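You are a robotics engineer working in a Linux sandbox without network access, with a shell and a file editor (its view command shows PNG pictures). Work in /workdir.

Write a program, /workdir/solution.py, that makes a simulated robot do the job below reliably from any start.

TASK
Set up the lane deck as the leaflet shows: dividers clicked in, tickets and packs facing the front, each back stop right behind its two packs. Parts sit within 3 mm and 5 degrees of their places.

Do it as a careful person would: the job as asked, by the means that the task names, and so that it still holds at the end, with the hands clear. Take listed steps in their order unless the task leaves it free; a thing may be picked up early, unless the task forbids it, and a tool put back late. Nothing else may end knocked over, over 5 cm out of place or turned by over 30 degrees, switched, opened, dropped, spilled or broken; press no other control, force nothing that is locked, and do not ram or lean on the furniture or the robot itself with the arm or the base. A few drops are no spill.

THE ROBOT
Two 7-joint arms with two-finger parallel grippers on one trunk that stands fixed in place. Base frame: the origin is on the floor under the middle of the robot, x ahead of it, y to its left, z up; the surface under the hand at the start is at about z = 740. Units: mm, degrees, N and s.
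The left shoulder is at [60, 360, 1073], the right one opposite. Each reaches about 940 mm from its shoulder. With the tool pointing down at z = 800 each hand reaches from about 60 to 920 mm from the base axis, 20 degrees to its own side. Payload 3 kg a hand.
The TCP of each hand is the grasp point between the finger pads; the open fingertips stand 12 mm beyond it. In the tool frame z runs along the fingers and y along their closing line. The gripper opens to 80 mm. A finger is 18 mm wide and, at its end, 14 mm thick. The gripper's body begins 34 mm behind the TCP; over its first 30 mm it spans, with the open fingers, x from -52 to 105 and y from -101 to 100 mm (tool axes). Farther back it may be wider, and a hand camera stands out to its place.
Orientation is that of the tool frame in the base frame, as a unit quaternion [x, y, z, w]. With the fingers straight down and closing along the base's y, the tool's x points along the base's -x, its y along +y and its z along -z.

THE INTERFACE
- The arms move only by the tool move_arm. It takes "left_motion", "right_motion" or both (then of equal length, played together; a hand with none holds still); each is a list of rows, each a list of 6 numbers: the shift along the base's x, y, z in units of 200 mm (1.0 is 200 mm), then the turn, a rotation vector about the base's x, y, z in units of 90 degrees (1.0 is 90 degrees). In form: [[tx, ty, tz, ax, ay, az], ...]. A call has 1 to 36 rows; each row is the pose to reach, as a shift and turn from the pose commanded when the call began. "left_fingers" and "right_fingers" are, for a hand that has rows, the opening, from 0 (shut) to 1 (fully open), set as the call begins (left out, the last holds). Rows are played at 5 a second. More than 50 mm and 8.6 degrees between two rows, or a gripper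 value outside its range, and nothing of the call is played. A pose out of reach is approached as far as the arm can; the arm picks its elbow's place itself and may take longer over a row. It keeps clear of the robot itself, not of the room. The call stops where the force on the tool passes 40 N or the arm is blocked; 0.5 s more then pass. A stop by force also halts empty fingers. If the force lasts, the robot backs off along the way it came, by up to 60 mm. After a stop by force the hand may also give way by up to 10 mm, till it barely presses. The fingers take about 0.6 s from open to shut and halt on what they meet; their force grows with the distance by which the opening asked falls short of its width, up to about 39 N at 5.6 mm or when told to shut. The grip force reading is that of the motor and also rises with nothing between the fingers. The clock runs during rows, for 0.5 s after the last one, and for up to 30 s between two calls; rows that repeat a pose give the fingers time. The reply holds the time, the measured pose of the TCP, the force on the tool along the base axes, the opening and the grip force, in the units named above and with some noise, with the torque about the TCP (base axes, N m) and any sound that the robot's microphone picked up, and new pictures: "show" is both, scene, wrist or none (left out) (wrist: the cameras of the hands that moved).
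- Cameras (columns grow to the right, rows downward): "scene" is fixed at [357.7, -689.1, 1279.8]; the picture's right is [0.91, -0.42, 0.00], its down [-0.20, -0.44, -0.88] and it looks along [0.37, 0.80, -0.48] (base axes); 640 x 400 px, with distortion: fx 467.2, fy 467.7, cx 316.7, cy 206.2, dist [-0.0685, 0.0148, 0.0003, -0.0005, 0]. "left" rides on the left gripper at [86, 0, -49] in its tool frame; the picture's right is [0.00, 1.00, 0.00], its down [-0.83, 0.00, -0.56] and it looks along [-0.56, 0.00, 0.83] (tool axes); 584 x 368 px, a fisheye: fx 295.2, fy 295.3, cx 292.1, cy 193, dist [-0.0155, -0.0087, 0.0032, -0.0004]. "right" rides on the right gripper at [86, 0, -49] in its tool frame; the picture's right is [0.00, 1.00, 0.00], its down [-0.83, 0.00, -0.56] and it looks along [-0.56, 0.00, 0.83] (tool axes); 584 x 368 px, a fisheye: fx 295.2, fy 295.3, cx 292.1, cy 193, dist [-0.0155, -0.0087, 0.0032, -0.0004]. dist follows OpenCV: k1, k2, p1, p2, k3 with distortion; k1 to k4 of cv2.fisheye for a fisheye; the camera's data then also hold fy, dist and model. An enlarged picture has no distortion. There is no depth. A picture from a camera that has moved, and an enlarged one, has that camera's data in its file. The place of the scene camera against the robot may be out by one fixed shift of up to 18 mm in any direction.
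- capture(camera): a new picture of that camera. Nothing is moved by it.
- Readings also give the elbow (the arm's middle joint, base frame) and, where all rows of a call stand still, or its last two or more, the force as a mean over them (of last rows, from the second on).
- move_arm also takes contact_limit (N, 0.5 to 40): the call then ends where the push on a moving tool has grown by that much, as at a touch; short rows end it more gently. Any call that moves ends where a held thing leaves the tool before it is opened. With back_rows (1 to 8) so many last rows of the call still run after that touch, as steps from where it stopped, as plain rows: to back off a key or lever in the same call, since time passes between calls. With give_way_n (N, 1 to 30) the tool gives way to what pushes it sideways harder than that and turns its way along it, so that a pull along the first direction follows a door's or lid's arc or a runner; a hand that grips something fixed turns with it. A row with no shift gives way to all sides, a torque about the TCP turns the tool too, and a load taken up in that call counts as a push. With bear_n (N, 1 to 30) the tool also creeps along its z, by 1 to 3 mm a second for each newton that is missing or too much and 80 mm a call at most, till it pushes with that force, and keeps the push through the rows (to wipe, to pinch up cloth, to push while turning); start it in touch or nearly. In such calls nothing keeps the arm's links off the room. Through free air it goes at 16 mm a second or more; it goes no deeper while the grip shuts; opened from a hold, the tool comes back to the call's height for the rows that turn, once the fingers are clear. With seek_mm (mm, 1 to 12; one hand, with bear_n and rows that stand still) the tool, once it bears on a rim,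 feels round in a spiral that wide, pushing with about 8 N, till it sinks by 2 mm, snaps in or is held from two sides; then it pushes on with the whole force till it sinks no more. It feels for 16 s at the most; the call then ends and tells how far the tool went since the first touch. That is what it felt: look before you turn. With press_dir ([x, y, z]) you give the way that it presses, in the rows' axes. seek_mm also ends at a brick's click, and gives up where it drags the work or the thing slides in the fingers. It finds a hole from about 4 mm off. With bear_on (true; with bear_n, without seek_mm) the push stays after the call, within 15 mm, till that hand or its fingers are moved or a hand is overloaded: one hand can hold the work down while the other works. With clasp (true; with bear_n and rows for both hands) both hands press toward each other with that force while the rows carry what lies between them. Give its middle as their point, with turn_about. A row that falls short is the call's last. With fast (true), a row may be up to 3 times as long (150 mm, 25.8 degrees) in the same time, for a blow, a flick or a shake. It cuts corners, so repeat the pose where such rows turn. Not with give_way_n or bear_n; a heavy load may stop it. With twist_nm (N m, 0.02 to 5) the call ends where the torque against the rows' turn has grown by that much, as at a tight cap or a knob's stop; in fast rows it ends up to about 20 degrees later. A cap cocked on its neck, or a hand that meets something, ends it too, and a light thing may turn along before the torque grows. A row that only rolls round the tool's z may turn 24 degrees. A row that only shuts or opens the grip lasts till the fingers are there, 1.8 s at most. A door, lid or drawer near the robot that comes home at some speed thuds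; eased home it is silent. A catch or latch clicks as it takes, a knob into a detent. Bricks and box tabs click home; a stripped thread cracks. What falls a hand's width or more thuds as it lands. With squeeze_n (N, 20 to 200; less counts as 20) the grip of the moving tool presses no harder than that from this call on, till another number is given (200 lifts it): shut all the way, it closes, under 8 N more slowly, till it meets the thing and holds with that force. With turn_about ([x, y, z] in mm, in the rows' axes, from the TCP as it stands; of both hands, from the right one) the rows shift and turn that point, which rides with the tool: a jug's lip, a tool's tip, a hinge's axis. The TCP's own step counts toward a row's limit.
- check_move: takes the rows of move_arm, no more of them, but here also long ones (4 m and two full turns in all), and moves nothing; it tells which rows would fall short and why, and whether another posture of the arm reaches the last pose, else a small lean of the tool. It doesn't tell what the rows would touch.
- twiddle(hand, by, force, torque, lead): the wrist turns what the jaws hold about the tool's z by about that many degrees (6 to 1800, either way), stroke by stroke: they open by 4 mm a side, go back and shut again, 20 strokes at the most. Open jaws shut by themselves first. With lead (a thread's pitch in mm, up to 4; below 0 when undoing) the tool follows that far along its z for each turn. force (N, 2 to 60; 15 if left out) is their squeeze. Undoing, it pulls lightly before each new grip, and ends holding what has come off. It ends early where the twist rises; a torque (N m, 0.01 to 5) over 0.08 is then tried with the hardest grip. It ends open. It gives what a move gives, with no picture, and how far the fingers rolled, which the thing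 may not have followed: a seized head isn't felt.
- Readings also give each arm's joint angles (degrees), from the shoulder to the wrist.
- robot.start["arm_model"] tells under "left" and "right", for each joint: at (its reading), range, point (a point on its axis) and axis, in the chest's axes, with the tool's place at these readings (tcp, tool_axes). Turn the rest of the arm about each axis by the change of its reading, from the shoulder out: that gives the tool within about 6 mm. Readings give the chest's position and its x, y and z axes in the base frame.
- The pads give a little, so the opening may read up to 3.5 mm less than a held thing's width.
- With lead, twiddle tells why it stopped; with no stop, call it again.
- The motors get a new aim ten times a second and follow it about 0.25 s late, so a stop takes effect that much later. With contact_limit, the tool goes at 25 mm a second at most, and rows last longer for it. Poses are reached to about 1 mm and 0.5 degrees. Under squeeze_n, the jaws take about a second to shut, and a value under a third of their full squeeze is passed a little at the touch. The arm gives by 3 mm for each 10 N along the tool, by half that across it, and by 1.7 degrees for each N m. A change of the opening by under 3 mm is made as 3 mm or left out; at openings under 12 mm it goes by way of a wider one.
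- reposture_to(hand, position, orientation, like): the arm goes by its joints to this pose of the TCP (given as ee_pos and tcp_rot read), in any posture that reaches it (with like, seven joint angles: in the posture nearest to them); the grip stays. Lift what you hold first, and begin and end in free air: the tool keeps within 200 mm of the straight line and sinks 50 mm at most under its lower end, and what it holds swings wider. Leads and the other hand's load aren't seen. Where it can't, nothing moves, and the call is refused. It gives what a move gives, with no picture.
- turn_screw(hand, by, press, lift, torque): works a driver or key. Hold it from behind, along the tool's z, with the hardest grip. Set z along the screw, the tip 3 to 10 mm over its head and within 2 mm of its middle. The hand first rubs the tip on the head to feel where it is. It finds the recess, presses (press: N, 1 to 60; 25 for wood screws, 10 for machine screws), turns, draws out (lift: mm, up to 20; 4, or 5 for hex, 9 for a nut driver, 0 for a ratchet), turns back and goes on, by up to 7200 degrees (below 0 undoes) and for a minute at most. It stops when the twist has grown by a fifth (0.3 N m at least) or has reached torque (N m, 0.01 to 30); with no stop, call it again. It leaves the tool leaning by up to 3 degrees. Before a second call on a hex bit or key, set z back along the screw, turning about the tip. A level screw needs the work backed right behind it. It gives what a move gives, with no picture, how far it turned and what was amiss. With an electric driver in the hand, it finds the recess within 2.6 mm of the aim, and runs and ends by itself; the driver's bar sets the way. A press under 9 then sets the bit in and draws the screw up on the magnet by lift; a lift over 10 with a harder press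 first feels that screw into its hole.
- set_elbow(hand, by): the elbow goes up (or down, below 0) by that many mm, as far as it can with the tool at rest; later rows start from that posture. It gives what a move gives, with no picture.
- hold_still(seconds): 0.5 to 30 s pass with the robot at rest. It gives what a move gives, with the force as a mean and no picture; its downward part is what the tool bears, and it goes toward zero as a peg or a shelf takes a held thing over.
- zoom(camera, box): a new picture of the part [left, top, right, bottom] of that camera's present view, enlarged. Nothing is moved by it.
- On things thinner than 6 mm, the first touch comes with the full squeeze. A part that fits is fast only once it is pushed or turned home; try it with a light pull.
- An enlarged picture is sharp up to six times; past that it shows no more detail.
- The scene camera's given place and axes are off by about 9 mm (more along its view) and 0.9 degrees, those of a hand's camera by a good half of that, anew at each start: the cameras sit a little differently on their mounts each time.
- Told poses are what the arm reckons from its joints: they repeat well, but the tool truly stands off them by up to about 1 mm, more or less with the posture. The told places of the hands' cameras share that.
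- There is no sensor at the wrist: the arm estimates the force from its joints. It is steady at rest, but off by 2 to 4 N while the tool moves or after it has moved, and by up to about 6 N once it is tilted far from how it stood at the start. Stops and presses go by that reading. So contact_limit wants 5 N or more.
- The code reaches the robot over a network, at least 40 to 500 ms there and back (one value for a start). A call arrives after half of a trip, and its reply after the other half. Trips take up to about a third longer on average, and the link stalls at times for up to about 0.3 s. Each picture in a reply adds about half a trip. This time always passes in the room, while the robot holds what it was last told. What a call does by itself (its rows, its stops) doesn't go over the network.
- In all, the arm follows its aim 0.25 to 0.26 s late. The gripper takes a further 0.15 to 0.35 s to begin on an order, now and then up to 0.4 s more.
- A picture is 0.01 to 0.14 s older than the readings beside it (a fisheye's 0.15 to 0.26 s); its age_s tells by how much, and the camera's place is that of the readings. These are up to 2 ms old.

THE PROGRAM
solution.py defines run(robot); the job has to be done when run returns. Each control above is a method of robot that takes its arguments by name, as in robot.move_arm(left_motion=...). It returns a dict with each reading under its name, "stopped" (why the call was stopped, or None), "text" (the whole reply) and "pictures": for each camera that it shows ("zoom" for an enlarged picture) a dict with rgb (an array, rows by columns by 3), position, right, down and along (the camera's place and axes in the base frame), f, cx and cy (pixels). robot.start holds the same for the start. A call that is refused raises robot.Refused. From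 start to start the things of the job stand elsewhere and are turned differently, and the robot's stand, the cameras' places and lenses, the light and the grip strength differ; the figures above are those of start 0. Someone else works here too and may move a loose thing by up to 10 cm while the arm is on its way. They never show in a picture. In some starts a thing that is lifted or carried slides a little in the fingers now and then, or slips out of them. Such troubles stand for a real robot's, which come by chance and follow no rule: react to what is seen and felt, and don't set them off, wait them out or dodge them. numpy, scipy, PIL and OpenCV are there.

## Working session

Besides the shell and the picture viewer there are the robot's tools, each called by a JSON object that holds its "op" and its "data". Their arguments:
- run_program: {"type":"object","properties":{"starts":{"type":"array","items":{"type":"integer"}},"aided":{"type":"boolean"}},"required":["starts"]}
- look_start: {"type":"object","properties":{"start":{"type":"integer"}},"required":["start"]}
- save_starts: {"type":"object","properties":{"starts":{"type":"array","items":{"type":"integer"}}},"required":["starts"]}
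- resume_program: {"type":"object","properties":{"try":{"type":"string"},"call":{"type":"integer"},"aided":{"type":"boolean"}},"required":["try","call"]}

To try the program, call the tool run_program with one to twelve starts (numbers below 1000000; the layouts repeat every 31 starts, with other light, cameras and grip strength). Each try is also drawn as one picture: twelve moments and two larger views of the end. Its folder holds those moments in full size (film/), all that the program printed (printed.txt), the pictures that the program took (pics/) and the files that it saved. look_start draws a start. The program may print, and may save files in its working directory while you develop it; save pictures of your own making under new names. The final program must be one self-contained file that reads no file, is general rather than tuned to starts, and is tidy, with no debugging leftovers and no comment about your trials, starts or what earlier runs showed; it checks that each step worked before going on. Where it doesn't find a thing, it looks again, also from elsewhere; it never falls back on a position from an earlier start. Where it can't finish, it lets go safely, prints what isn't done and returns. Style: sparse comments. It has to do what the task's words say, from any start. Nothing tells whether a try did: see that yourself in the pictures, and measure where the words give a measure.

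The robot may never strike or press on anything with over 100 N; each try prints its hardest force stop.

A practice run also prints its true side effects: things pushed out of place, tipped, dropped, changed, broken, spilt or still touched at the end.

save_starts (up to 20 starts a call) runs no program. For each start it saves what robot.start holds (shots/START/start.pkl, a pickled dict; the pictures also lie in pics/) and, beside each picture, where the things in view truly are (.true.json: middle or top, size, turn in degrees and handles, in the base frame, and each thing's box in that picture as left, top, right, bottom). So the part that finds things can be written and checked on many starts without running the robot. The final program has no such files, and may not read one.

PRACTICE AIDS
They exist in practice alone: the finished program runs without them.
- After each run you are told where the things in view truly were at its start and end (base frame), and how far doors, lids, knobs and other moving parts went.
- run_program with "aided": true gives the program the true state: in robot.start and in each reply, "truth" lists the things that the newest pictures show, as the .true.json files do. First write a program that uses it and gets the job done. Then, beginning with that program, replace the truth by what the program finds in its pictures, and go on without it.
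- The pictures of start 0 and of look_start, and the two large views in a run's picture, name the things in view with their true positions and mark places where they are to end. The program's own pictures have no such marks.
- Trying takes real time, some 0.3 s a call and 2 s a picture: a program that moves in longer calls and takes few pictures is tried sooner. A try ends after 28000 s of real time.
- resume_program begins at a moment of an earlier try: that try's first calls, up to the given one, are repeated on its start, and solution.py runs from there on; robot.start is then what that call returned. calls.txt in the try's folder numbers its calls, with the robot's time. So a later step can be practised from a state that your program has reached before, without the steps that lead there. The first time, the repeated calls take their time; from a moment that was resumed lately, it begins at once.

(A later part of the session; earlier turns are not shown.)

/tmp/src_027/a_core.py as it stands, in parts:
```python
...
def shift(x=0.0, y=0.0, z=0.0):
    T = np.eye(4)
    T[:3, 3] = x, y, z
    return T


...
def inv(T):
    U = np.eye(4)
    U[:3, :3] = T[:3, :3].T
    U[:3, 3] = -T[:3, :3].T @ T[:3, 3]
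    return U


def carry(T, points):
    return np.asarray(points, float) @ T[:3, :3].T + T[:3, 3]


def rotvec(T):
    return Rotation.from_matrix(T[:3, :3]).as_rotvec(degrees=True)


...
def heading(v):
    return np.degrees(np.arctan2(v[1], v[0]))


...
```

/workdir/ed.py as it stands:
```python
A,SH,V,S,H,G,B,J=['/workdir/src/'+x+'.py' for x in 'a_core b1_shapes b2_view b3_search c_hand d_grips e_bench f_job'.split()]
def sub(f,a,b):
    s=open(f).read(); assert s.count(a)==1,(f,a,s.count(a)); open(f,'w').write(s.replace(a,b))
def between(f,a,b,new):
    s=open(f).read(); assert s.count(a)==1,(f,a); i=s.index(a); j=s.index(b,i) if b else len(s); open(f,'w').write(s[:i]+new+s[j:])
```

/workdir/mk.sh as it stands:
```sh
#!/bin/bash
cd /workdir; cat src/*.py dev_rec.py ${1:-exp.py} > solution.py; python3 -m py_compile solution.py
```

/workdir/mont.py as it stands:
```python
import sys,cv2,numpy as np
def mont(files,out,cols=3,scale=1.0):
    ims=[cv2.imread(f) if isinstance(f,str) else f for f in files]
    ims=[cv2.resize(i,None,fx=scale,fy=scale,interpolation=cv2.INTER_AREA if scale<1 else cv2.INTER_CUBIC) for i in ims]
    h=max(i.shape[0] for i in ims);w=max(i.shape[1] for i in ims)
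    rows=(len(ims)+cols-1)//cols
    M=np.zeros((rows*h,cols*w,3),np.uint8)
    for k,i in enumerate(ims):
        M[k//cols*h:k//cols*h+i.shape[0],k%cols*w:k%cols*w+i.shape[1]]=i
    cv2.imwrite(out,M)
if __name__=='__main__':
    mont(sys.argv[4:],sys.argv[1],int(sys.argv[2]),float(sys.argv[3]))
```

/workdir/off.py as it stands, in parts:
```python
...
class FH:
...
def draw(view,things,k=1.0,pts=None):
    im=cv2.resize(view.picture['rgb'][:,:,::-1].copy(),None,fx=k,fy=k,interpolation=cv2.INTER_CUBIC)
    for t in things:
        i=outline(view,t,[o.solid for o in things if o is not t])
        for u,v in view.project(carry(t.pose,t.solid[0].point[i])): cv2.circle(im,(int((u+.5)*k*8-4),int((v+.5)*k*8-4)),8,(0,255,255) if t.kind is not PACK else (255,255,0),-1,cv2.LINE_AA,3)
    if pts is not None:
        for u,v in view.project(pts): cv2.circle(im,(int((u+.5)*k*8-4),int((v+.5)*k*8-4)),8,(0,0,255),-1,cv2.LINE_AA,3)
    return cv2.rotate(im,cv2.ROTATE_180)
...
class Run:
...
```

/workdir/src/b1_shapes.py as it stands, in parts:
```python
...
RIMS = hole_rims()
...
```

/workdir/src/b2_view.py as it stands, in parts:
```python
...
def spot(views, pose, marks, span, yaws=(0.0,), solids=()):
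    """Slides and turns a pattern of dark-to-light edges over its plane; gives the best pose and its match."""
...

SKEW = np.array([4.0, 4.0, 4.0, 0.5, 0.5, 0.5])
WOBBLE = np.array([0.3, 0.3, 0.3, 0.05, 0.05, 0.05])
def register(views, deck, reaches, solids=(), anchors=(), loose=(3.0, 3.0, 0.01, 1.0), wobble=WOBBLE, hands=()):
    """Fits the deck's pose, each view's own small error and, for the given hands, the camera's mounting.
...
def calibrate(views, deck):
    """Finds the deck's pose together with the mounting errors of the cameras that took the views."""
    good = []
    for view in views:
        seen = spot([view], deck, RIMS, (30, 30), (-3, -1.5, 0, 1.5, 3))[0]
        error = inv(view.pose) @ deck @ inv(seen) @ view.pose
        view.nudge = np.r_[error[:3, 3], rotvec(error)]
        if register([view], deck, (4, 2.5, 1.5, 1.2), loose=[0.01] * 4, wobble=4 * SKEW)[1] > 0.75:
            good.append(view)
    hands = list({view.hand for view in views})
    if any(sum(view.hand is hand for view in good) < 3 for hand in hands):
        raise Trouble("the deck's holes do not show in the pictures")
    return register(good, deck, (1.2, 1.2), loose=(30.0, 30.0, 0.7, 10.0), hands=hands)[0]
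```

```bash
cd /workdir && cat src/*.py > solution.py && (python3 dry.py 1 2 8 > /tmp/d1.txt 2>&1 & python3 dry.py 13 23 26 > /tmp/d2.txt 2>&1; wait); cat /tmp/d1.txt /tmp/d2.txt; head -20 t10.py
```

```text
1 seated 16 RRRRRRRR sim 752 calls 273 cpu 48 []
2 seated 16 RRRRHRSRRRRSR sim 837 calls 305 cpu 72 []
8 seated 16 RRRRSRRRS sim 790 calls 290 cpu 52 []
13 seated 16 RRRRHRSRRRRS sim 828 calls 300 cpu 52 [('hands', 2, 'hand_over')]
23 seated 16 RRRRRRSRRRRS sim 811 calls 293 cpu 55 []
26 seated 16 RRRRRHRRRR sim 789 calls 287 cpu 71 []
# offline planner check over all layouts, from truth
from off import *
import json
class FR:
    class Refused(Exception): pass
    def __init__(s,st): s.start=st
def truth(s):
    T={}
    for f in glob.glob(f'/workdir/shots/{s}/pics/*.true.json'):
        d=json.load(open(f))
        for t in (d if isinstance(d,list) else d['things']): T[(t['name'],tuple(t['centre']))]=t
    return list(T.values())
def thing_of(t):
    n=t['name']; kind=DIVIDER if 'divider' in n else FENCE if 'fence' in n else STOP if 'stop' in n else PACK
    col='blue' if kind is DIVIDER else 'white' if kind is STOP else {'aloe':'green','peach':'orange','violet':'violet'}[n.split()[0]]
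    P=turn(z=t['yaw']+90*(kind is DIVIDER))
    if t['tilt']>45: P=P@turn(x=97 if kind is DIVIDER else 90)
    th=Thing(kind,col,shift(*t['centre'])@P@shift(*-kind.shape.middle))
    return th.lowered(740) if t['tilt']>45 else th
def setup(s):
```

```bash
cd /workdir && ./mk.sh
```

```text
(no output)
```

{"op": "run_program", "data": {"starts": [64,65,70,116]}}

```text
start 64: the program ran to its end; ended at 1279 s after 646 calls; force stops 0; side effects: none; picture: runs/028_start64/film.png
truly, at the start (base frame, mm): aloe price fence middle [828.0, 319.0, 766.0], turned -113.0 degrees; back stop middle [749.0, 233.0, 788.0], turned -113.0 degrees; aloe mini wipes pack middle [609.0, -213.0, 768.0], turned -75.0 degrees; aloe mini wipes pack middle [732.0, -314.0, 768.0], turned -65.0 degrees; peach price fence middle [865.0, 304.0, 766.0], turned -113.0 degrees; back stop middle [786.0, 218.0, 788.0], turned -113.0 degrees; peach mini wipes pack middle [521.0, -182.0, 768.0], turned -110.0 degrees; peach mini wipes pack middle [576.0, -361.0, 768.0], turned -61.0 degrees; violet price fence middle [791.0, 334.0, 766.0], turned -113.0 degrees; back stop middle [823.0, 202.0, 788.0], turned -113.0 degrees; violet mini wipes pack middle [799.0, -149.0, 768.0], turned -103.0 degrees; violet mini wipes pack middle [634.0, -322.0, 768.0], turned -92.0 degrees; lane divider middle [578.0, 185.0, 766.0], turned -87.0 degrees; lane divider middle [642.0, 238.0, 766.0], turned -76.0 degrees; lane divider middle [562.0, 309.0, 745.0], turned 83.0 degrees; lane divider middle [576.0, 376.0, 766.0], turned -69.0 degrees
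truly, at the end (base frame, mm): aloe price fence middle [556.0, 89.0, 778.0], turned -90.0 degrees; back stop middle [623.0, 90.0, 800.0], turned -90.0 degrees; aloe mini wipes pack middle [578.0, 90.0, 796.0], turned -90.0 degrees; aloe mini wipes pack middle [606.0, 91.0, 796.0], turned -89.0 degrees; peach price fence middle [556.0, 10.0, 778.0], turned -90.0 degrees; back stop middle [624.0, 10.0, 800.0], turned -90.0 degrees; peach mini wipes pack middle [578.0, 10.0, 796.0], turned -90.0 degrees; peach mini wipes pack middle [605.0, 9.0, 796.0], turned -90.0 degrees; violet price fence middle [556.0, -70.0, 778.0], turned -90.0 degrees; back stop middle [623.0, -70.0, 800.0], turned 90.0 degrees; violet mini wipes pack middle [606.0, -71.0, 796.0], turned -90.0 degrees; violet mini wipes pack middle [578.0, -71.0, 796.0], turned -90.0 degrees; lane divider middle [624.0, 130.0, 784.0], turned -90.0 degrees; lane divider middle [624.0, -30.0, 784.0], turned -90.0 degrees; lane divider middle [624.0, 50.0, 784.0], turned -90.0 degrees; lane divider middle [624.0, -110.0, 784.0], turned -90.0 degrees
back stop views[141, 140] True [-0.  -0.  -0.   0.  -0.   0.1] 0.72 
insert left <back stop [  0. -80.  32.] h-90 u1.00> t=1127
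      deck [ 0.1  0.3 -0.3] 0.86 [0.2, 0.3]
      inspect views[142, 143] [-2.8 -0.6  0.2 -0.3  0.3 -0.1] 0.82 
      deck [0.  0.3 0. ] 0.9 [0.2, 0.3]
      inspect views[144, 145] [ 2.1  0.8 -0.4  0.2 -1.5 -0.1] 0.73 
      deck [-0.  -0.4  0.1] 0.86 [0.3, 0.3]
      inspect views[146, 147] [ 0.3 -0.2  0.   0.  -0.6 -0. ] 0.69 
    deck [-0.2  0.1 -0. ] 0.86 [0.3, 0.3]
    confirm back stop views[148, 149] True [-1.1 -0.1  0.4 -0.3  0.4 -0.3] 0.73 
  CHECK back stop 0.0 0.0 0.0 0.0 seated
pick <back stop [780.9 214.6 788. ] h61 u1.00> <back stop [ 0.  0. 32.] h-90 u1.00> t=1165
      confirm back stop views[150] True [  1.    0.2  -0.   -0.   -0.  179.1] 0.67 
  grasp left <back stop [781.2 215.6 788. ] h-120 u1.00> grip(w3 at[ 0.   0.  81.5] in[ 0.  0. -1.])  t=1169
      confirm rack views[151] True [-1.1  0.2 -0.  -0.   0.  -0.1] 0.99 
      confirm back stop views[151, 150] True [ 0.   0.3  0.   0.2  0.  -0.3] 0.69 
insert left <back stop [ 0.  0. 32.] h-90 u1.00> t=1185
      deck [ 0.   0.2 -0.1] 0.87 [0.4, 0.4]
      inspect views[152, 153] [ 0.9  0.3  1.2  0.3  0.2 -0.2] 0.75 
      deck [ 0.3 -0.2  0.1] 0.82 [0.4, 0.5]
      inspect views[154, 155] [-1.1 -0.3 -0.6 -0.1  0.6  0. ] 0.74 
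    deck [-0.2  0.1 -0. ] 0.8 [0.5, 0.4]
    confirm back stop views[156, 157] True [-0.3 -0.3  0.4 -0.   0.6 -0.4] 0.75 
  CHECK back stop 0.0 0.0 0.0 0.0 seated
pick <back stop [746.7 235.6 788.5] h-120 u1.00> <back stop [ 0. 80. 32.] h-90 u1.00> t=1217
      elbow left [-22.4, 25.3, 23.5] [-22.4, 25.3, 23.5]
      confirm back stop views[158] True [ 0.2 -1.1 -0.  -2.1 -0.   1.3] 0.63 
  grasp left <back stop [746.9 235.3 788.5] h-119 u1.00> grip(w3 at[ 0.   0.  81.5] in[ 0.  0. -1.])  t=1221
      confirm rack views[159] True [ 0.3 -0.4 -0.  -0.   0.  -0.1] 0.98 
      confirm back stop views[159, 158] True [-0.3  0.2  0.   1.2  0.1 -1.3] 0.67 
insert left <back stop [ 0. 80. 32.] h-90 u1.00> t=1238
      deck [-0.1  0.2  0.1] 0.86 [0.4, 0.4]
      inspect views[160, 161] [-0.1  0.1 -0.4  0.2  0.5 -0.1] 0.75 
      deck [ 0.4 -0.3  0.1] 0.88 [0.5, 0.5]
      inspect views[162, 163] [-0.4 -0.1 -0.7  0.1  0.3 -0.1] 0.75 
    deck [-0.3  0.3 -0.2] 0.84 [0.4, 0.4]
    confirm back stop views[164, 165] True [-0.1 -1.3  0.3 -0.9  1.  -1.3] 0.87 
  CHECK back stop 0.0 0.0 0.0 0.0 seated
The lane deck is set up.
real 1568 sim 1278.8 looks 166

start 65: the program ran to its end; ended at 1162 s after 518 calls; force stops 0; side effects: none; picture: runs/028_start65/film.png
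truly, at the start (base frame, mm): aloe price fence middle [769.0, 159.0, 766.0], turned -89.0 degrees; back stop middle [730.0, 48.0, 788.0], turned -89.0 degrees; aloe mini wipes pack middle [462.0, -309.0, 768.0], turned 141.0 degrees; aloe mini wipes pack middle [727.0, -450.0, 768.0], turned -96.0 degrees; peach price fence middle [809.0, 159.0, 766.0], turned -89.0 degrees; back stop middle [770.0, 49.0, 788.0], turned -89.0 degrees; peach mini wipes pack middle [656.0, -289.0, 768.0], turned -97.0 degrees; peach mini wipes pack middle [487.0, -441.0, 768.0], turned -109.0 degrees; violet price fence middle [729.0, 158.0, 766.0], turned -89.0 degrees; back stop middle [810.0, 49.0, 788.0], turned -89.0 degrees; violet mini wipes pack middle [730.0, -334.0, 768.0], turned -84.0 degrees; violet mini wipes pack middle [652.0, -464.0, 768.0], turned -62.0 degrees; lane divider middle [544.0, 95.0, 766.0], turned -74.0 degrees; lane divider middle [494.0, 152.0, 766.0], turned -94.0 degrees; lane divider middle [620.0, 201.0, 766.0], turned -82.0 degrees; lane divider middle [700.0, 288.0, 766.0], turned -64.0 degrees
truly, at the end (base frame, mm): aloe price fence middle [555.0, -9.0, 778.0], turned -90.0 degrees; back stop middle [623.0, -9.0, 800.0], turned -90.0 degrees; aloe mini wipes pack middle [578.0, -11.0, 796.0], turned -90.0 degrees; aloe mini wipes pack middle [606.0, -10.0, 796.0], turned -90.0 degrees; peach price fence middle [555.0, -90.0, 778.0], turned -90.0 degrees; back stop middle [624.0, -90.0, 800.0], turned -90.0 degrees; peach mini wipes pack middle [577.0, -90.0, 796.0], turned -90.0 degrees; peach mini wipes pack middle [606.0, -90.0, 796.0], turned -90.0 degrees; violet price fence middle [556.0, -169.0, 778.0], turned -90.0 degrees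; back stop middle [624.0, -169.0, 800.0], turned -90.0 degrees; violet mini wipes pack middle [606.0, -169.0, 796.0], turned -91.0 degrees; violet mini wipes pack middle [578.0, -171.0, 796.0], turned -90.0 degrees; lane divider middle [624.0, -210.0, 784.0], turned -90.0 degrees; lane divider middle [624.0, -50.0, 784.0], turned -90.0 degrees; lane divider middle [624.0, -130.0, 784.0], turned -90.0 degrees; lane divider middle [624.0, 30.0, 784.0], turned -90.0 degrees
op 0.0 0.0 0.0 0.0 seated
slide_rack [ 14.1 -14.   -0. ] t=986
      confirm back stop views[130] True [ -2.8   1.3   0.    0.1   1.2 176.1] 0.72 
  grasp left <back stop [717.8  64.4 788. ] h88 u1.00> grip(w3 at[ 0.   0.  81.5] in[ 0.  0. -1.])  t=993
      confirm rack views[131] True [-1.9  3.  -0.  -0.   0.  -1.7] 0.98 
      confirm back stop views[131, 130] True [ 0.1 -1.   0.  -1.6 -0.1 -1.9] 0.85 
pick <back stop [770.8  48.2 788. ] h-89 u1.00> <back stop [ 0.  0. 32.] h-90 u1.00> t=1016
      confirm back stop views[132] True [-1.   1.9  0.1 -1.6  0.1 -2.3] 0.6 
  grasp left <back stop [773.8  49.1 787.9] h-91 u1.00> grip(w3 at[ 0.   0.  81.5] in[ 0.  0. -1.])  t=1024
      confirm rack views[133] True [-1.1 -0.2 -0.  -0.   0.  -0.1] 0.99 
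      confirm back stop views[133, 132] True [-0.5 -0.2 -0.  -0.6  0.1 -1.2] 0.7 
insert left <back stop [ 0.  0. 32.] h-90 u1.00> t=1044
      deck [-0.2  0.3 -0.1] 0.91 [0.2, 0.3]
      inspect views[134, 135] [ 1.6  0.5  0.6  0.2 -0.5 -0.2] 0.77 
      deck [ 0.   0.1 -0. ] 0.88 [0.2, 0.3]
      inspect views[136, 137] [-1.1 -0.3 -0.4 -0.1  0.7 -0.1] 0.73 
    deck [-0.2  0.   0. ] 0.9 [0.2, 0.2]
    confirm back stop views[138, 139] True [ 0.1 -1.1  0.7 -1.2  0.5 -1.4] 0.78 
  CHECK back stop 0.0 0.0 0.0 0.0 seated
pick <back stop [731.5  50.1 788.7] h87 u1.00> <back stop [ 0. 80. 32.] h-90 u1.00> t=1075
      confirm back stop views[140] True [   0.     0.9    0.    -0.     0.5 -179.4] 0.85 
  grasp left <back stop [730.8  50.2 788.7] h-93 u1.00> grip(w3 at[ 0.   0.  81.5] in[ 0.  0. -1.])  t=1081
      confirm rack views[141] True [ 0.3 -0.2 -0.  -0.   0.   0.2] 0.99 
      confirm back stop views[141, 140] True [-0.   0.3  0.   0.2  0.  -0.8] 0.82 
insert left <back stop [ 0. 80. 32.] h-90 u1.00> t=1098
      deck [-0.3 -0.2  0.1] 0.84 [0.2, 0.3]
      inspect views[142, 143] [ 0.5  0.4 -0.9  0.2 -0.3 -0.2] 0.8 
      deck [ 0.2 -0.1 -0.1] 0.86 [0.3, 0.4]
      inspect views[144, 145] [-1.2 -0.3 -5.9 -0.2  0.7 -0.1] 0.71 
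      deck [0.1 0.  0.1] 0.88 [0.3, 0.4]
      inspect views[146, 147] [ 0.6  0.1  0.5  0.  -0.1  0.1] 0.75 
  ~ left stopped in row 9 (left hand): the force on the tool changed by as much  short 6.1 F [-0.8, 0.8, 1.4] gap 2.9
~ left   short 6.0 F [-0.5, 1.5, 0.6] gap 5.9
    deck [-0.2 -0.1 -0.1] 0.9 [0.2, 0.4]
    confirm back stop views[148, 149] True [-0.4 -2.4 -3.7 -0.3  1.   0.2] 0.74 
  CHECK back stop 0.0 0.0 0.0 0.0 seated
The lane deck is set up.
real 1382 sim 1161.5 looks 150

start 70: the program ran to its end; ended at 1234 s after 522 calls; force stops 0; side effects: none; picture: runs/028_start70/film.png
truly, at the start (base frame, mm): aloe price fence middle [857.0, 296.0, 766.0], turned -94.0 degrees; back stop middle [810.0, 189.0, 788.0], turned -94.0 degrees; aloe mini wipes pack middle [503.0, -157.0, 768.0], turned -64.0 degrees; aloe mini wipes pack middle [722.0, -372.0, 768.0], turned -100.0 degrees; peach price fence middle [897.0, 294.0, 766.0], turned -94.0 degrees; back stop middle [850.0, 186.0, 788.0], turned -94.0 degrees; peach mini wipes pack middle [659.0, -188.0, 768.0], turned -114.0 degrees; peach mini wipes pack middle [461.0, -293.0, 768.0], turned -74.0 degrees; violet price fence middle [817.0, 299.0, 766.0], turned -94.0 degrees; back stop middle [890.0, 184.0, 788.0], turned -94.0 degrees; violet mini wipes pack middle [739.0, -164.0, 768.0], turned -96.0 degrees; violet mini wipes pack middle [576.0, -216.0, 768.0], turned -118.0 degrees; lane divider middle [546.0, 203.0, 766.0], turned -66.0 degrees; lane divider middle [683.0, 221.0, 766.0], turned -73.0 degrees; lane divider middle [669.0, 308.0, 766.0], turned -91.0 degrees; lane divider middle [491.0, 341.0, 766.0], turned -90.0 degrees
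truly, at the end (base frame, mm): aloe price fence middle [556.0, 90.0, 778.0], turned -90.0 degrees; back stop middle [624.0, 90.0, 800.0], turned -89.0 degrees; aloe mini wipes pack middle [604.0, 90.0, 796.0], turned -90.0 degrees; aloe mini wipes pack middle [578.0, 90.0, 796.0], turned -90.0 degrees; peach price fence middle [555.0, 10.0, 778.0], turned -90.0 degrees; back stop middle [624.0, 10.0, 800.0], turned -90.0 degrees; peach mini wipes pack middle [578.0, 9.0, 796.0], turned -90.0 degrees; peach mini wipes pack middle [605.0, 10.0, 796.0], turned -90.0 degrees; violet price fence middle [556.0, -70.0, 778.0], turned -90.0 degrees; back stop middle [624.0, -70.0, 800.0], turned -89.0 degrees; violet mini wipes pack middle [605.0, -71.0, 796.0], turned -90.0 degrees; violet mini wipes pack middle [578.0, -70.0, 796.0], turned -89.0 degrees; lane divider middle [624.0, 50.0, 784.0], turned -90.0 degrees; lane divider middle [624.0, -30.0, 784.0], turned -90.0 degrees; lane divider middle [624.0, -110.0, 784.0], turned -90.0 degrees; lane divider middle [624.0, 130.0, 784.0], turned -90.0 degrees
t[ 0.   0.  81.5] in[ 0.  0. -1.])  t=1055
      confirm rack views[132] True [-0.2 -0.1 -0.  -0.   0.   0. ] 0.99 
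      confirm back stop views[132, 131] True [ 0.2  0.3  0.   0.4  0.  -0.9] 0.81 
insert left <back stop [ 0.  0. 32.] h-90 u1.00> t=1077
    elbow left [12.7, 31.5, 21.9] [12.7, 31.5, 21.9]
      deck [ 0.2 -0.2 -0.1] 0.86 [0.3, 0.3]
      inspect views[133, 134] [-0.   1.3 -1.1  0.7 -1.3 -0.6] 0.83 
    elbow left [12.3, 30.9, 21.9] [12.3, 30.8, 21.9]
      deck [0.3 0.1 0.1] 0.8 [0.3, 0.3]
      inspect views[135, 136] [ 0.5  0.4  0.4  0.1  0.1 -0.1] 0.82 
      deck [ 0.1 -0.1 -0. ] 0.84 [0.3, 0.3]
      inspect views[137, 138] [-0.3 -0.4 -0.3 -0.1  0.2 -0. ] 0.83 
  ~ left stopped in row 7 (left hand): the force on the tool changed by as much  short 10.0 F [-0.6, -0.6, 1.0] gap 3.3
  ~ left   short 9.9 F [-3.4, -7.1, 8.8] gap 3.3
~ left   short 6.5 F [-0.1, -0.8, -0.3] gap 6.6
    deck [-0.3  0.1  0. ] 0.82 [0.3, 0.3]
    confirm back stop views[139, 140] True [-1.9 -0.2  1.2 -2.3  0.6  1.9] 0.76 
  CHECK back stop 0.0 0.0 0.0 0.0 seated
slide_rack [69.3 -9.3 -0. ] t=1135
      confirm back stop views[141] True [ 0.4 -0.3  0.  -1.9 -0.1 -2. ] 0.71 
  grasp left <back stop [738.9 198.  788. ] h86 u1.00> grip(w3 at[ 0.   0.  81.5] in[ 0.  0. -1.])  t=1141
      confirm rack views[142] True [ 0.2 -0.3 -0.  -0.   0.  -0.2] 0.99 
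      confirm back stop views[142, 141] True [-0.  -0.5 -0.   0.   0.  -1.8] 0.71 
pick <back stop [808.9 188.7 787.8] h84 u1.00> <back stop [ 0. 80. 32.] h-90 u1.00> t=1167
      confirm back stop views[143] True [-0.7  1.6  0.   0.  -0.   0.5] 0.74 
  grasp left <back stop [807.2 188.1 787.8] h85 u1.00> grip(w3 at[ 0.6  0.  81.6] in[ 0.3  0.  -1. ])  t=1172
      confirm rack views[144] True [ 0.4 -1.5 -0.  -0.  -0.  -0.2] 1.0 
      confirm back stop views[144, 143] True [-0.  -0.2 -0.   0.   0.  -0.2] 0.8 
insert left <back stop [ 0. 80. 32.] h-90 u1.00> t=1190
      deck [ 0.   0.4 -0. ] 0.77 [0.3, 0.3]
      inspect views[145, 146] [-0.3  1.2 -0.5  0.6 -0.9 -0.5] 0.81 
      deck [ 0.3 -0.1  0.2] 0.78 [0.2, 0.3]
      inspect views[147, 148] [ 0.7  0.3  0.8  0.  -0.6 -0. ] 0.81 
  ~ left stopped in row 9 (left hand): the force on the tool changed by as much  short 2.6 F [-0.3, 0.5, 2.4] gap 3.3
    deck [-0.2 -0.1 -0.1] 0.8 [0.3, 0.3]
    confirm back stop views[149, 150] True [-0.5  0.2 -1.   0.2 -0.9 -0.6] 0.85 
  CHECK back stop 0.0 0.0 0.0 0.0 seated
The lane deck is set up.
real 1410 sim 1233.4 looks 151

start 116: the program ran to its end; ended at 63 s after 35 calls; force stops 0; side effects: none; picture: runs/028_start116/film.png
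truly, at the start (base frame, mm): aloe price fence middle [771.0, 145.0, 766.0], turned -81.0 degrees; back stop middle [749.0, 30.0, 788.0], turned -81.0 degrees; aloe mini wipes pack middle [595.0, -338.0, 768.0], turned 65.0 degrees; aloe mini wipes pack middle [790.0, -402.0, 768.0], turned -83.0 degrees; peach price fence middle [811.0, 151.0, 766.0], turned -81.0 degrees; back stop middle [789.0, 36.0, 788.0], turned -81.0 degrees; peach mini wipes pack middle [669.0, -296.0, 768.0], turned -103.0 degrees; peach mini wipes pack middle [489.0, -409.0, 768.0], turned -115.0 degrees; violet price fence middle [732.0, 139.0, 766.0], turned -81.0 degrees; back stop middle [828.0, 42.0, 788.0], turned -81.0 degrees; violet mini wipes pack middle [806.0, -303.0, 768.0], turned -85.0 degrees; violet mini wipes pack middle [554.0, -455.0, 768.0], turned -77.0 degrees; lane divider middle [557.0, 117.0, 766.0], turned -88.0 degrees; lane divider middle [523.0, 85.0, 766.0], turned -90.0 degrees; lane divider middle [555.0, 174.0, 766.0], turned -67.0 degrees; lane divider middle [674.0, 276.0, 766.0], turned -118.0 degrees
truly, at the end (base frame, mm): aloe price fence middle [771.0, 145.0, 766.0], turned -81.0 degrees; back stop middle [749.0, 30.0, 788.0], turned -81.0 degrees; aloe mini wipes pack middle [595.0, -338.0, 768.0], turned 65.0 degrees; aloe mini wipes pack middle [790.0, -402.0, 768.0], turned -83.0 degrees; peach price fence middle [811.0, 151.0, 766.0], turned -81.0 degrees; back stop middle [789.0, 36.0, 788.0], turned -81.0 degrees; peach mini wipes pack middle [669.0, -296.0, 768.0], turned -103.0 degrees; peach mini wipes pack middle [489.0, -409.0, 768.0], turned -115.0 degrees; violet price fence middle [732.0, 139.0, 766.0], turned -81.0 degrees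; back stop middle [828.0, 42.0, 788.0], turned -81.0 degrees; violet mini wipes pack middle [806.0, -303.0, 768.0], turned -85.0 degrees; violet mini wipes pack middle [554.0, -455.0, 768.0], turned -77.0 degrees; lane divider middle [557.0, 117.0, 766.0], turned -88.0 degrees; lane divider middle [523.0, 85.0, 766.0], turned -90.0 degrees; lane divider middle [555.0, 174.0, 766.0], turned -67.0 degrees; lane divider middle [674.0, 276.0, 766.0], turned -118.0 degrees
begin t=0
    elbow left [12.6, -35.3, -28.7] [7.6, -33.8, -24.0]
    elbow right [50.0, 6.0, -20.5] [50.0, 6.1, -20.5]
the deck's holes do not show in the pictures
Not in place: divider, divider, divider, divider, violet price fence, orange price fence, green price fence, violet pack, orange pack, green pack, violet pack, orange pack, green pack, back stop, back stop, back stop
real 64 sim 63.3 looks 10
```

```bash
cd /workdir && sed -i "s|^def _p(\*a): print(.*|_TR=open('trace.txt','w')\ndef _p(*a): print('  '*len(STACK)+' '.join(str(x) for x in a),file=_TR,flush=True)\n_print=print\ndef print(*a,**k):\n    if not k: _print('!!',*a,file=_TR,flush=True)\n    _print(*a,**k)|" dev_rec.py && sed -n 1,14p dev_rec.py | cut -c1-150; cat off.py; ls runs/028_start116 runs/028_start116/pics
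```

```text
import pickle as _pk, time as _tm, traceback as _tb
np.set_printoptions(suppress=True, linewidth=190, precision=1)
REC=[]; STACK=[]; J=[None]; CALLS=[0]; STATES={}
_TR=open('trace.txt','w')
def _p(*a): print('  '*len(STACK)+' '.join(str(x) for x in a),file=_TR,flush=True)
_print=print
def print(*a,**k):
    if not k: _print('!!',*a,file=_TR,flush=True)
    _print(*a,**k)
def _ser(t): return (t.kind.name,t.colour,t.pose.copy(),PLACES.index(t.place) if t.place else None,t.clicked,t.odds) if t else None
def _state():
    b=J[0].bench
import pickle,glob,json,time,sys,os
exec(''.join(open(f).read() for f in sorted(glob.glob('/workdir/src/*.py'))))
from mont import mont
np.set_printoptions(suppress=True,linewidth=170,precision=2)
class FH:
    def __init__(s,skew=None): s.skew=np.zeros(6) if skew is None else skew
def draw(view,things,k=1.0,pts=None):
    im=cv2.resize(view.picture['rgb'][:,:,::-1].copy(),None,fx=k,fy=k,interpolation=cv2.INTER_CUBIC)
    for t in things:
        i=outline(view,t,[o.solid for o in things if o is not t])
        for u,v in view.project(carry(t.pose,t.solid[0].point[i])): cv2.circle(im,(int((u+.5)*k*8-4),int((v+.5)*k*8-4)),8,(0,255,255) if t.kind is not PACK else (255,255,0),-1,cv2.LINE_AA,3)
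    if pts is not None:
        for u,v in view.project(pts): cv2.circle(im,(int((u+.5)*k*8-4),int((v+.5)*k*8-4)),8,(0,0,255),-1,cv2.LINE_AA,3)
    return cv2.rotate(im,cv2.ROTATE_180)
def load_survey(s,run='011'):
    f=f'/workdir/cache_{run}_{s}.pkl'
    R=pickle.load(open(f'/workdir/runs/{run}_start{s}/rec.pkl','rb'))
    H={'left':FH(),'right':FH()}
    mk=lambda r:View(r['pic'],H[r['side']],[(gripper(r['gap']),r['pose'])])
    if os.path.exists(f): deck,H['left'].skew,H['right'].skew=pickle.load(open(f,'rb'))
    else:
        deck,m=max((spot([mk(r)],shift(640,0,768),RIMS,(180,260),np.arange(-21,22,3)) for r in R if r['tag']=='start'),key=lambda a:a[1])
        V=[mk(r) for r in R if r['tag']=='cal']; deck=calibrate(V,deck)
        print('cal',len(V),deck[:3,3],heading(deck[:,0]),H['left'].skew,H['right'].skew,np.std([v.nudge for v in V],0))
        pickle.dump((deck,H['left'].skew,H['right'].skew),open(f,'wb'))
    T={}
    for r in R:
        for t in r['truth'] or []: T[(t['name'],tuple(t['centre']))]=t
    return deck,[mk(r) for r in R if r['tag'] in('start','survey')],list(T.values())
def err(t,truth):
    c=[x for x in truth if t.kind.name.split()[-1] in x['name']]
    x=min(c,key=lambda x:np.linalg.norm(x['centre']-t.middle))
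    yaw=heading(t.pose[:,0])-(90 if t.kind is DIVIDER else 0)*1
    return np.round(t.middle-x['centre'],1),round((yaw-x['yaw']+90)%180-90,1),x['tilt']
KINDS={k.name:k for k in (DIVIDER,FENCE,STOP,PACK,RACK,LEAFLET)}
def des(x):
    if not x: return None
    t=Thing(KINDS[x[0]],x[1],x[2].copy()); t.place=None if x[3] is None else PLACES[x[3]]; t.clicked=x[4]; t.odds=x[5] if len(x)>5 else t.odds; return t
class Run:
    def __init__(s,name):
        s.R=pickle.load(open(glob.glob(f'/workdir/runs/{name}*/rec.pkl')[0],'rb'))
    def view(s,n):
        r=s.R[n]; pic=dict(r['pic']); pic['rgb']=cv2.imdecode(pic['rgb'],1)
        k=0 if r['side']=='left' else 1
        v=View(pic,FH(s.R[-1]['state']['skew'][k]),[(gripper(round(g)),p) for p,g in r['poses']]); v.tool=r['poses'][0][0]; v.n=n; return v
    def bench(s,n):
        st=s.R[n]['state']; b=Bench(); b.deck=st['deck']; b.rack=des(st['rack']); b.leaflet=des(st['leaflet']); b.things=[des(t) for t in st['things']]; return b
    def loads(s,n):
        r=s.R[n]; k=0 if r['side']=='left' else 1; out=[]
        for i,h in enumerate(r['state']['held']):
            if h: t=des(h); P=r['poses'][0 if i==k else 1][0]; t=t.moved(P@t.pose); t.tool=P; out.append(t)
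        return out
    def show(s,ns,out='v/a.png',cols=3,k=1.0,over=True):
        ims=[]
        for n in ns:
            v=s.view(n); b=s.bench(n)
            im=draw(v,(b.things+s.loads(n)) if over else [],k*584/max(v.size)); cv2.putText(im,f"{n} {s.R[n]['side'][0]} {s.R[n]['tag'][-30:]}",(3,15),0,.5,(0,0,255),2); ims.append(im)
        mont(ims,out,cols)
runs/028_start116:
calls.txt
film
film.png
pics
printed.txt
rec.pkl
solution.py

runs/028_start116/pics:
000_left.json
000_left.png
000_right.json
000_right.png
000_scene.json
000_scene.png
006_zoom.json
006_zoom.png
011_zoom.json
011_zoom.png
015_zoom.json
015_zoom.png
018_zoom.json
018_zoom.png
020_zoom.json
020_zoom.png
025_zoom.json
025_zoom.png
028_zoom.json
028_zoom.png
033_zoom.json
033_zoom.png
037_zoom.json
037_zoom.png
040_zoom.json
040_zoom.png
```

```bash
cd /workdir && cat > t34.py <<'EOF'
from off import *
r=Run('028_start116'); H={'left':FH(),'right':FH()}
V=[r.view(n) for n in range(10)]
for v,x in zip(V,r.R): v.hand=H[x['side']]
deck=r.R[0]['state']['deck']; print(deck[:3,3],heading(deck[:,0]))
ims=[]
for view in V:
    seen,m = spot([view], deck, RIMS, (30, 30), (-3, -1.5, 0, 1.5, 3))
    error = inv(view.pose) @ deck @ inv(seen) @ view.pose
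    view.nudge = np.r_[error[:3, 3], rotvec(error)]
    s=register([view], deck, (4, 2.5, 1.5, 1.2), loose=[0.01] * 4, wobble=4 * SKEW)[1]
    print(view.n,round(m,2),(inv(deck)@seen)[:3,3],rotvec(inv(deck)@seen),round(s,2),view.nudge)
    ims.append(draw(view,[],480/max(view.size),carry(deck,RIMS[:,:3])))
mont(ims,'v/a.png',4)
EOF
python3 t34.py
```

```text
[ 616. -106.  768.] 0.0
0 0.93 [-5.47 20.15  0.  ] [ 0.   0.  -1.5] 0.98 [ 1.03 16.02 10.36 -0.27  0.81 -0.42]
1 0.94 [ 2.78 29.94  0.  ] [ 0.   0.  -1.5] 0.95 [14.5  16.47 12.14 -0.21  0.95 -0.37]
2 0.98 [16.  2.  0.] [0. 0. 0.] 1.0 [  5.06 -10.91  -8.54   0.01   0.7   -0.42]
3 0.93 [4. 2. 0.] [0. 0. 0.] 1.0 [-6.38 -2.44 -5.   -0.11  0.78 -0.39]
4 1.0 [4. 2. 0.] [0. 0. 0.] 1.0 [-5.86 -4.35 -1.67  0.05  0.68 -0.38]
5 0.47 [18.  4.  0.] [0. 0. 0.] 0.54 [ 21.85 -24.26   4.72  -3.41  -0.63  -0.03]
6 0.48 [20. 12.  0.] [0. 0. 0.] 0.5 [44.87  0.9   8.9  -0.65 -3.84 -0.82]
7 0.51 [ 4. 18.  0.] [0. 0. 0.] 1.0 [-13.06   9.91 -13.09   0.25   0.16  -0.37]
8 0.43 [6. 4. 0.] [0. 0. 0.] 0.69 [-15.11  -8.06 -11.96  -1.41   1.17  -0.12]
9 0.43 [ 8. 16.  0.] [0. 0. 0.] 1.0 [-11.6   -3.47 -18.64   0.22   0.13  -0.32]
```

View /workdir/v/a.png

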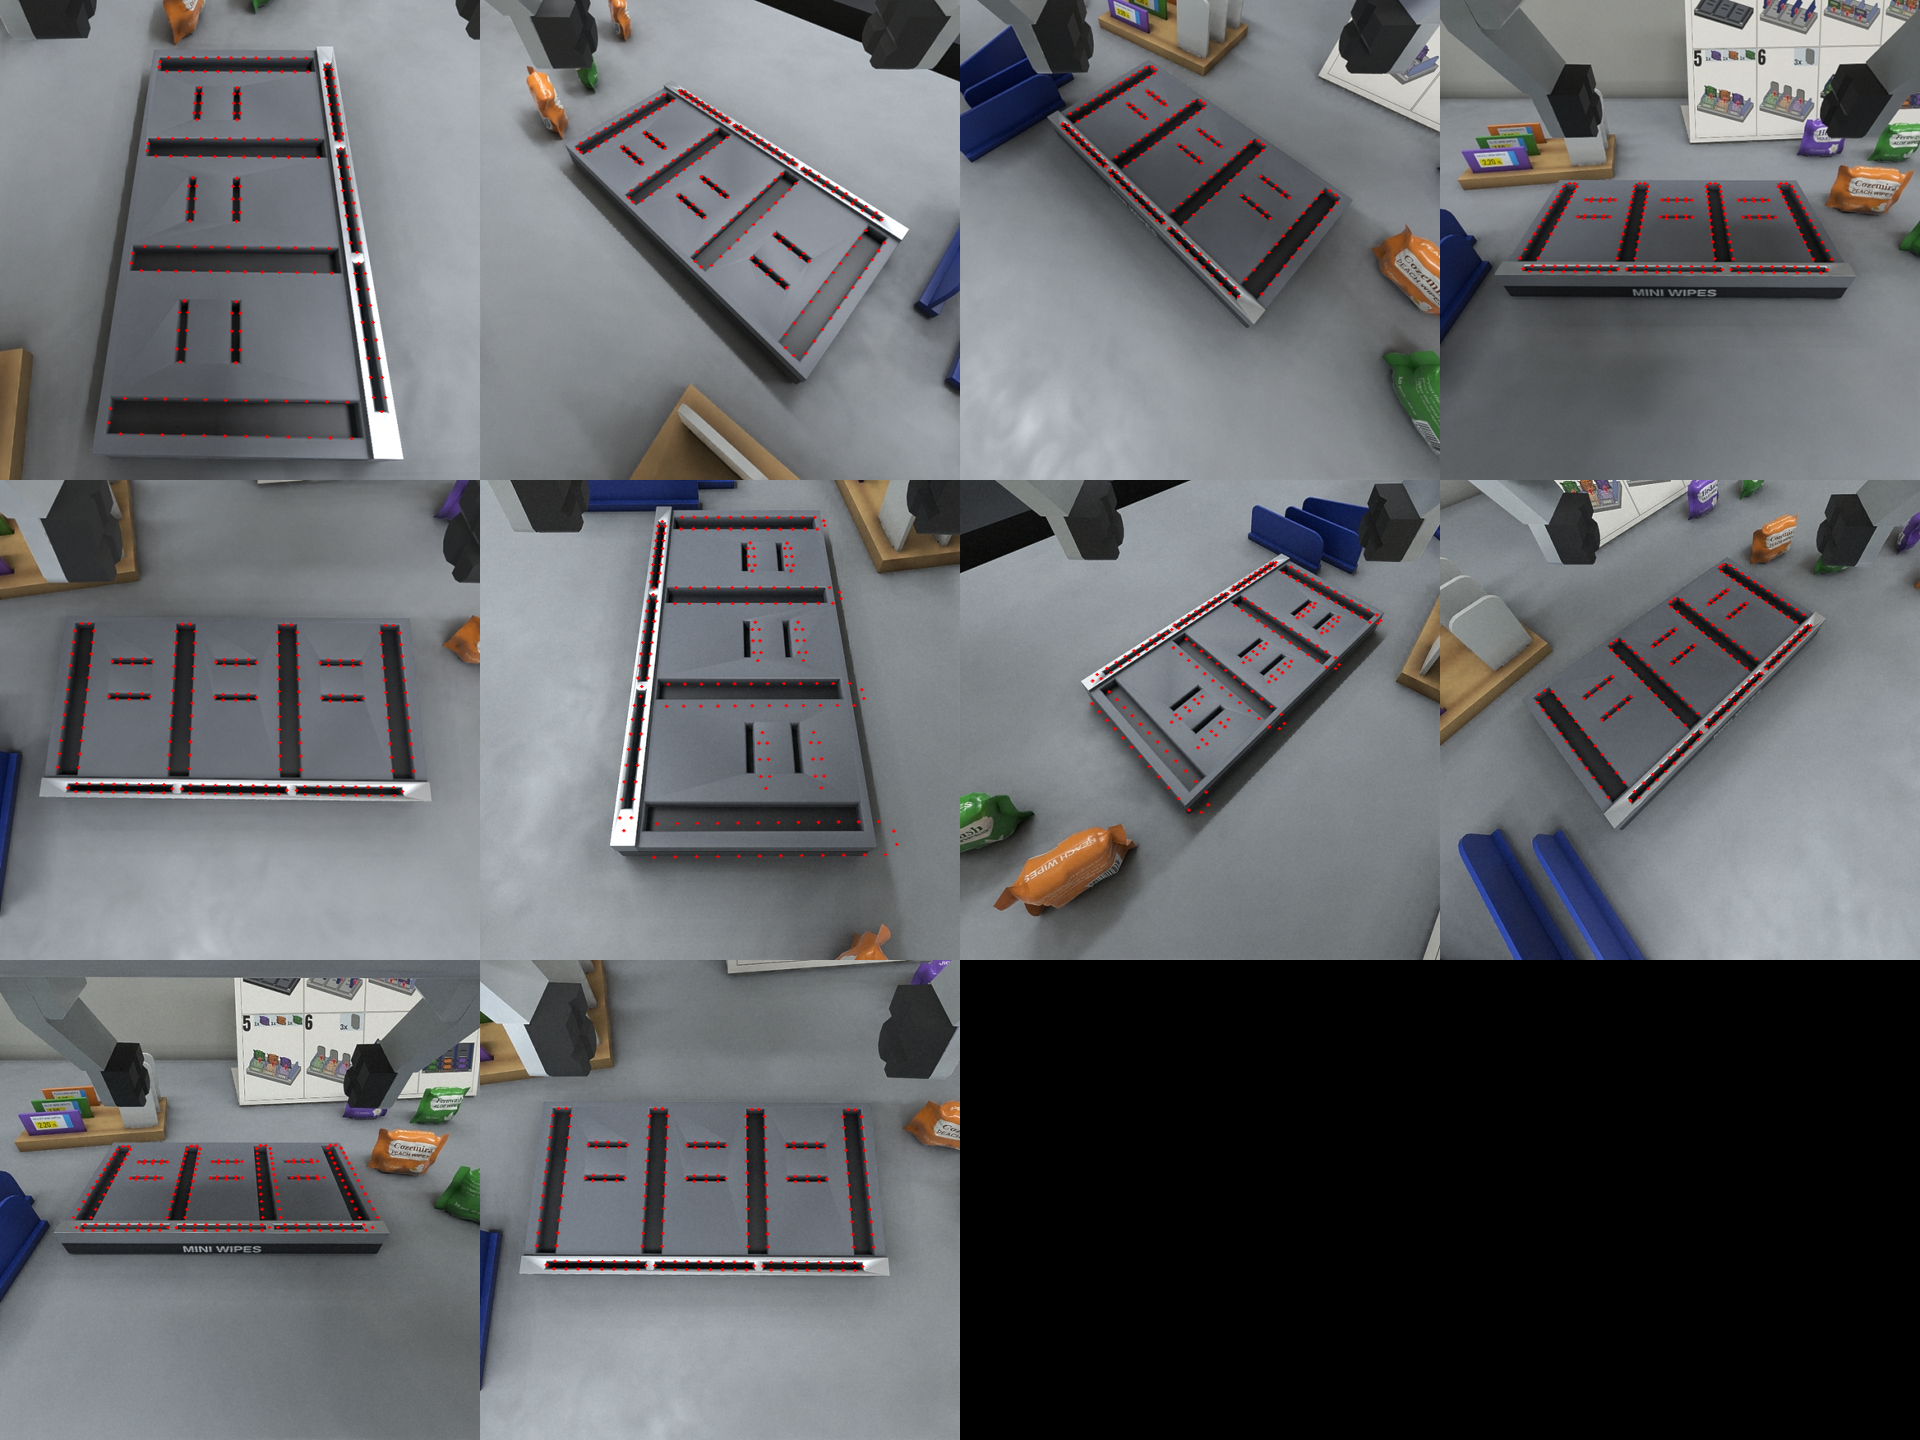

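```bash
cd /workdir && sed -i 's/(30, 30), (-3, -1.5, 0, 1.5, 3)/(70, 70), np.arange(-4.5,5,1.5)/' t34.py && python3 t34.py; cat runs/028_start116/pics/000_right.json | head -c 900
```

```text
[ 616. -106.  768.] 0.0
0 0.93 [-5.47 20.15  0.  ] [ 0.   0.  -1.5] 0.98 [ 1.03 16.02 10.36 -0.27  0.81 -0.42]
1 0.94 [ 2.78 29.94  0.  ] [ 0.   0.  -1.5] 0.95 [14.5  16.47 12.14 -0.21  0.95 -0.37]
2 0.98 [16.  2.  0.] [0. 0. 0.] 1.0 [  5.06 -10.91  -8.54   0.01   0.7   -0.42]
3 0.93 [4. 2. 0.] [0. 0. 0.] 1.0 [-6.38 -2.44 -5.   -0.11  0.78 -0.39]
4 1.0 [4. 2. 0.] [0. 0. 0.] 1.0 [-5.86 -4.35 -1.67  0.05  0.68 -0.38]
5 0.47 [18.  4.  0.] [0. 0. 0.] 0.54 [ 21.85 -24.26   4.72  -3.41  -0.63  -0.03]
6 0.48 [20. 12.  0.] [0. 0. 0.] 0.5 [44.87  0.9   8.9  -0.65 -3.84 -0.82]
7 0.51 [ 4. 18.  0.] [0. 0. 0.] 1.0 [-13.06   9.91 -13.09   0.25   0.16  -0.37]
8 0.43 [6. 4. 0.] [0. 0. 0.] 0.69 [-15.11  -8.06 -11.96  -1.41   1.17  -0.12]
9 0.43 [ 8. 16.  0.] [0. 0. 0.] 1.0 [-11.6   -3.47 -18.64   0.22   0.13  -0.32]
{"position": [389.5, -228.7, 1129.5], "right": [-0.0017, 1.0, -0.001], "down": [0.8252, 0.0019, 0.5649], "along": [0.5649, 0.0, -0.8252], "f": 295.2, "cx": 292.1, "cy": 193.0, "fy": 295.3, "dist": [-0.0155, -0.0087, 0.0032, -0.0004], "model": "fisheye", "age_s": 0.19}
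```

```bash
cd /workdir && cat > e1.py <<'EOF'
from ed import *
sub(V,'''        seen = spot([view], deck, RIMS, (30, 30), (-3, -1.5, 0, 1.5, 3))[0]
''','''        seen = max((spot([view], shift(z=z) @ deck, RIMS, (60, 60), np.arange(-4.5, 5, 1.5)) for z in range(-28, 29, 7)),
                   key=lambda entry: entry[1])[0]
''')
sub(V,"SKEW = np.array([4.0, 4.0, 4.0, 0.5, 0.5, 0.5])","SKEW = np.array([8.0, 8.0, 16.0, 1.0, 1.0, 1.0])")
sub(V,"wobble=4 * SKEW)","wobble=3 * SKEW)")
EOF
python3 e1.py; cat > t35.py <<'EOF'
from off import *
for f in sorted(glob.glob('runs/02[4-9]*/rec.pkl')+glob.glob('runs/03*/rec.pkl')):
    name=f.split('/')[1]
    if sys.argv[1:] and not any(a in name for a in sys.argv[1:]): continue
    r=Run(name); H={'left':FH(),'right':FH()}
    ns=[n for n,x in enumerate(r.R) if x['tag']=='begin']
    if not ns: continue
    V=[r.view(n) for n in ns]
    for v,n in zip(V,ns): v.hand=H[r.R[n]['side']]
    t0=time.time(); deck=calibrate(V,r.R[ns[-1]]['state']['deck'])
    old=r.R[-1]['state']['skew']
    print(name,deck[:3,3],H['left'].skew,H['right'].skew,'d',np.abs(np.r_[H['left'].skew-old[0],H['right'].skew-old[1]].reshape(4,3)).max(1),np.sqrt(np.mean([v.nudge[:3]**2 for v in V])).round(2),f'{time.time()-t0:.0f}s',flush=True)
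EOF
python3 t35.py
```

```text
024_start32 [623.61   9.65 767.58] [ 5.23 -0.07  8.41  0.38 -0.59 -0.11] [ 0.82 -4.01  1.81 -0.05  0.22 -0.29] d [0.11 0.01 0.11 0.01] 0.24 7s
024_start36 [623.44 -90.14 767.47] [ 0.59 -0.91 -5.49 -0.07 -0.3  -0.25] [ 0.37 -3.43 -0.66  0.36 -0.01  0.23] d [0.17 0.01 0.15 0.  ] 4.65 7s
025_start36 [623.46 -90.02 767.43] [ 0.7  -0.97 -5.48 -0.08 -0.31 -0.24] [ 0.58 -3.23 -0.71  0.37 -0.01  0.27] d [0.19 0.   0.17 0.01] 4.65 8s
025_start40 [624.07   9.82 767.02] [-1.34  2.73 -4.54 -0.22  0.1  -0.42] [  3.59  -1.34 -16.87   0.38  -0.17  -0.09] d [0.55 0.09 0.25 0.05] 0.14 7s
026_start32 [623.65   9.79 767.3 ] [ 5.51  0.12  8.71  0.38 -0.65 -0.05] [ 1.01 -4.29  2.2  -0.07  0.16 -0.24] d [0.12 0.02 0.11 0.02] 0.19 7s
026_start33 [623.47  10.73 767.46] [ 3.01 -2.66 -0.9  -0.4   0.23 -0.18] [-1.28  4.59  0.71  0.16 -0.63 -0.49] d [0.03 0.01 0.04 0.01] 0.18 7s
026_start34 [624.17 -90.37 767.33] [ 2.29 -3.33  4.25 -0.03 -0.23  0.04] [ 1.6   1.12 -1.65 -0.16  0.19  0.23] d [0.09 0.02 0.07 0.02] 0.22 7s
026_start36 [623.45 -90.02 767.45] [ 0.74 -0.94 -5.55 -0.06 -0.31 -0.23] [ 0.62 -3.35 -0.66  0.36 -0.02  0.27] d [0.24 0.01 0.25 0.  ] 1.14 7s
027_start33 [623.47  10.82 767.35] [ 3.18 -2.5  -0.85 -0.39  0.23 -0.16] [-1.33  4.48  0.68  0.14 -0.63 -0.48] d [0.03 0.01 0.04 0.01] 0.21 7s
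027_start38 [622.68 109.48 766.85] [ 0.05  4.84 -1.29  0.33 -0.17 -0.03] [-0.39 -2.82 -2.24 -0.09  0.56  0.14] d [0.15 0.05 0.21 0.02] 1.69 7s
027_start39 [623.05  10.07 767.57] [ 3.16 -1.52 11.28  0.22  0.51 -0.17] [ 2.94  2.08 -6.61  0.01 -0.29 -0.35] d [0.05 0.01 0.02 0.02] 0.19 7s
027_start41 [672.52 -40.33 767.52] [ 1.5   1.   -4.02 -0.05  0.26  0.29] [-3.9  -0.87  5.33 -0.29  0.08 -0.38] d [0.07 0.02 0.08 0.02] 0.23 7s
028_start116 [624.55 -89.73 767.17] [ 9.84  2.53  1.82 -0.15  0.79 -0.41] [  4.41   4.11 -15.24   0.1    0.14  -0.35] d [ 9.84  0.79 15.24  0.35] 0.16 7s
028_start64 [623.21  10.12 767.5 ] [-0.38  4.04 12.24 -0.2  -0.05  0.4 ] [-2.62  2.35 -0.33  0.41  0.13  0.73] d [0.12 0.04 0.11 0.04] 0.18 8s
028_start65 [623.9  -89.53 767.48] [-0.    0.69  5.19  0.24 -0.02 -0.5 ] [-1.18 -3.88 -1.57 -0.47  0.17 -0.1 ] d [0.11 0.03 0.13 0.03] 0.28 7s
028_start70 [622.72   9.46 767.34] [-3.29 -9.1   5.81 -0.04  0.22 -0.14] [-1.5   2.69 13.39  0.53 -0.46 -0.31] d [0.2  0.02 0.2  0.03] 0.17 7s
```

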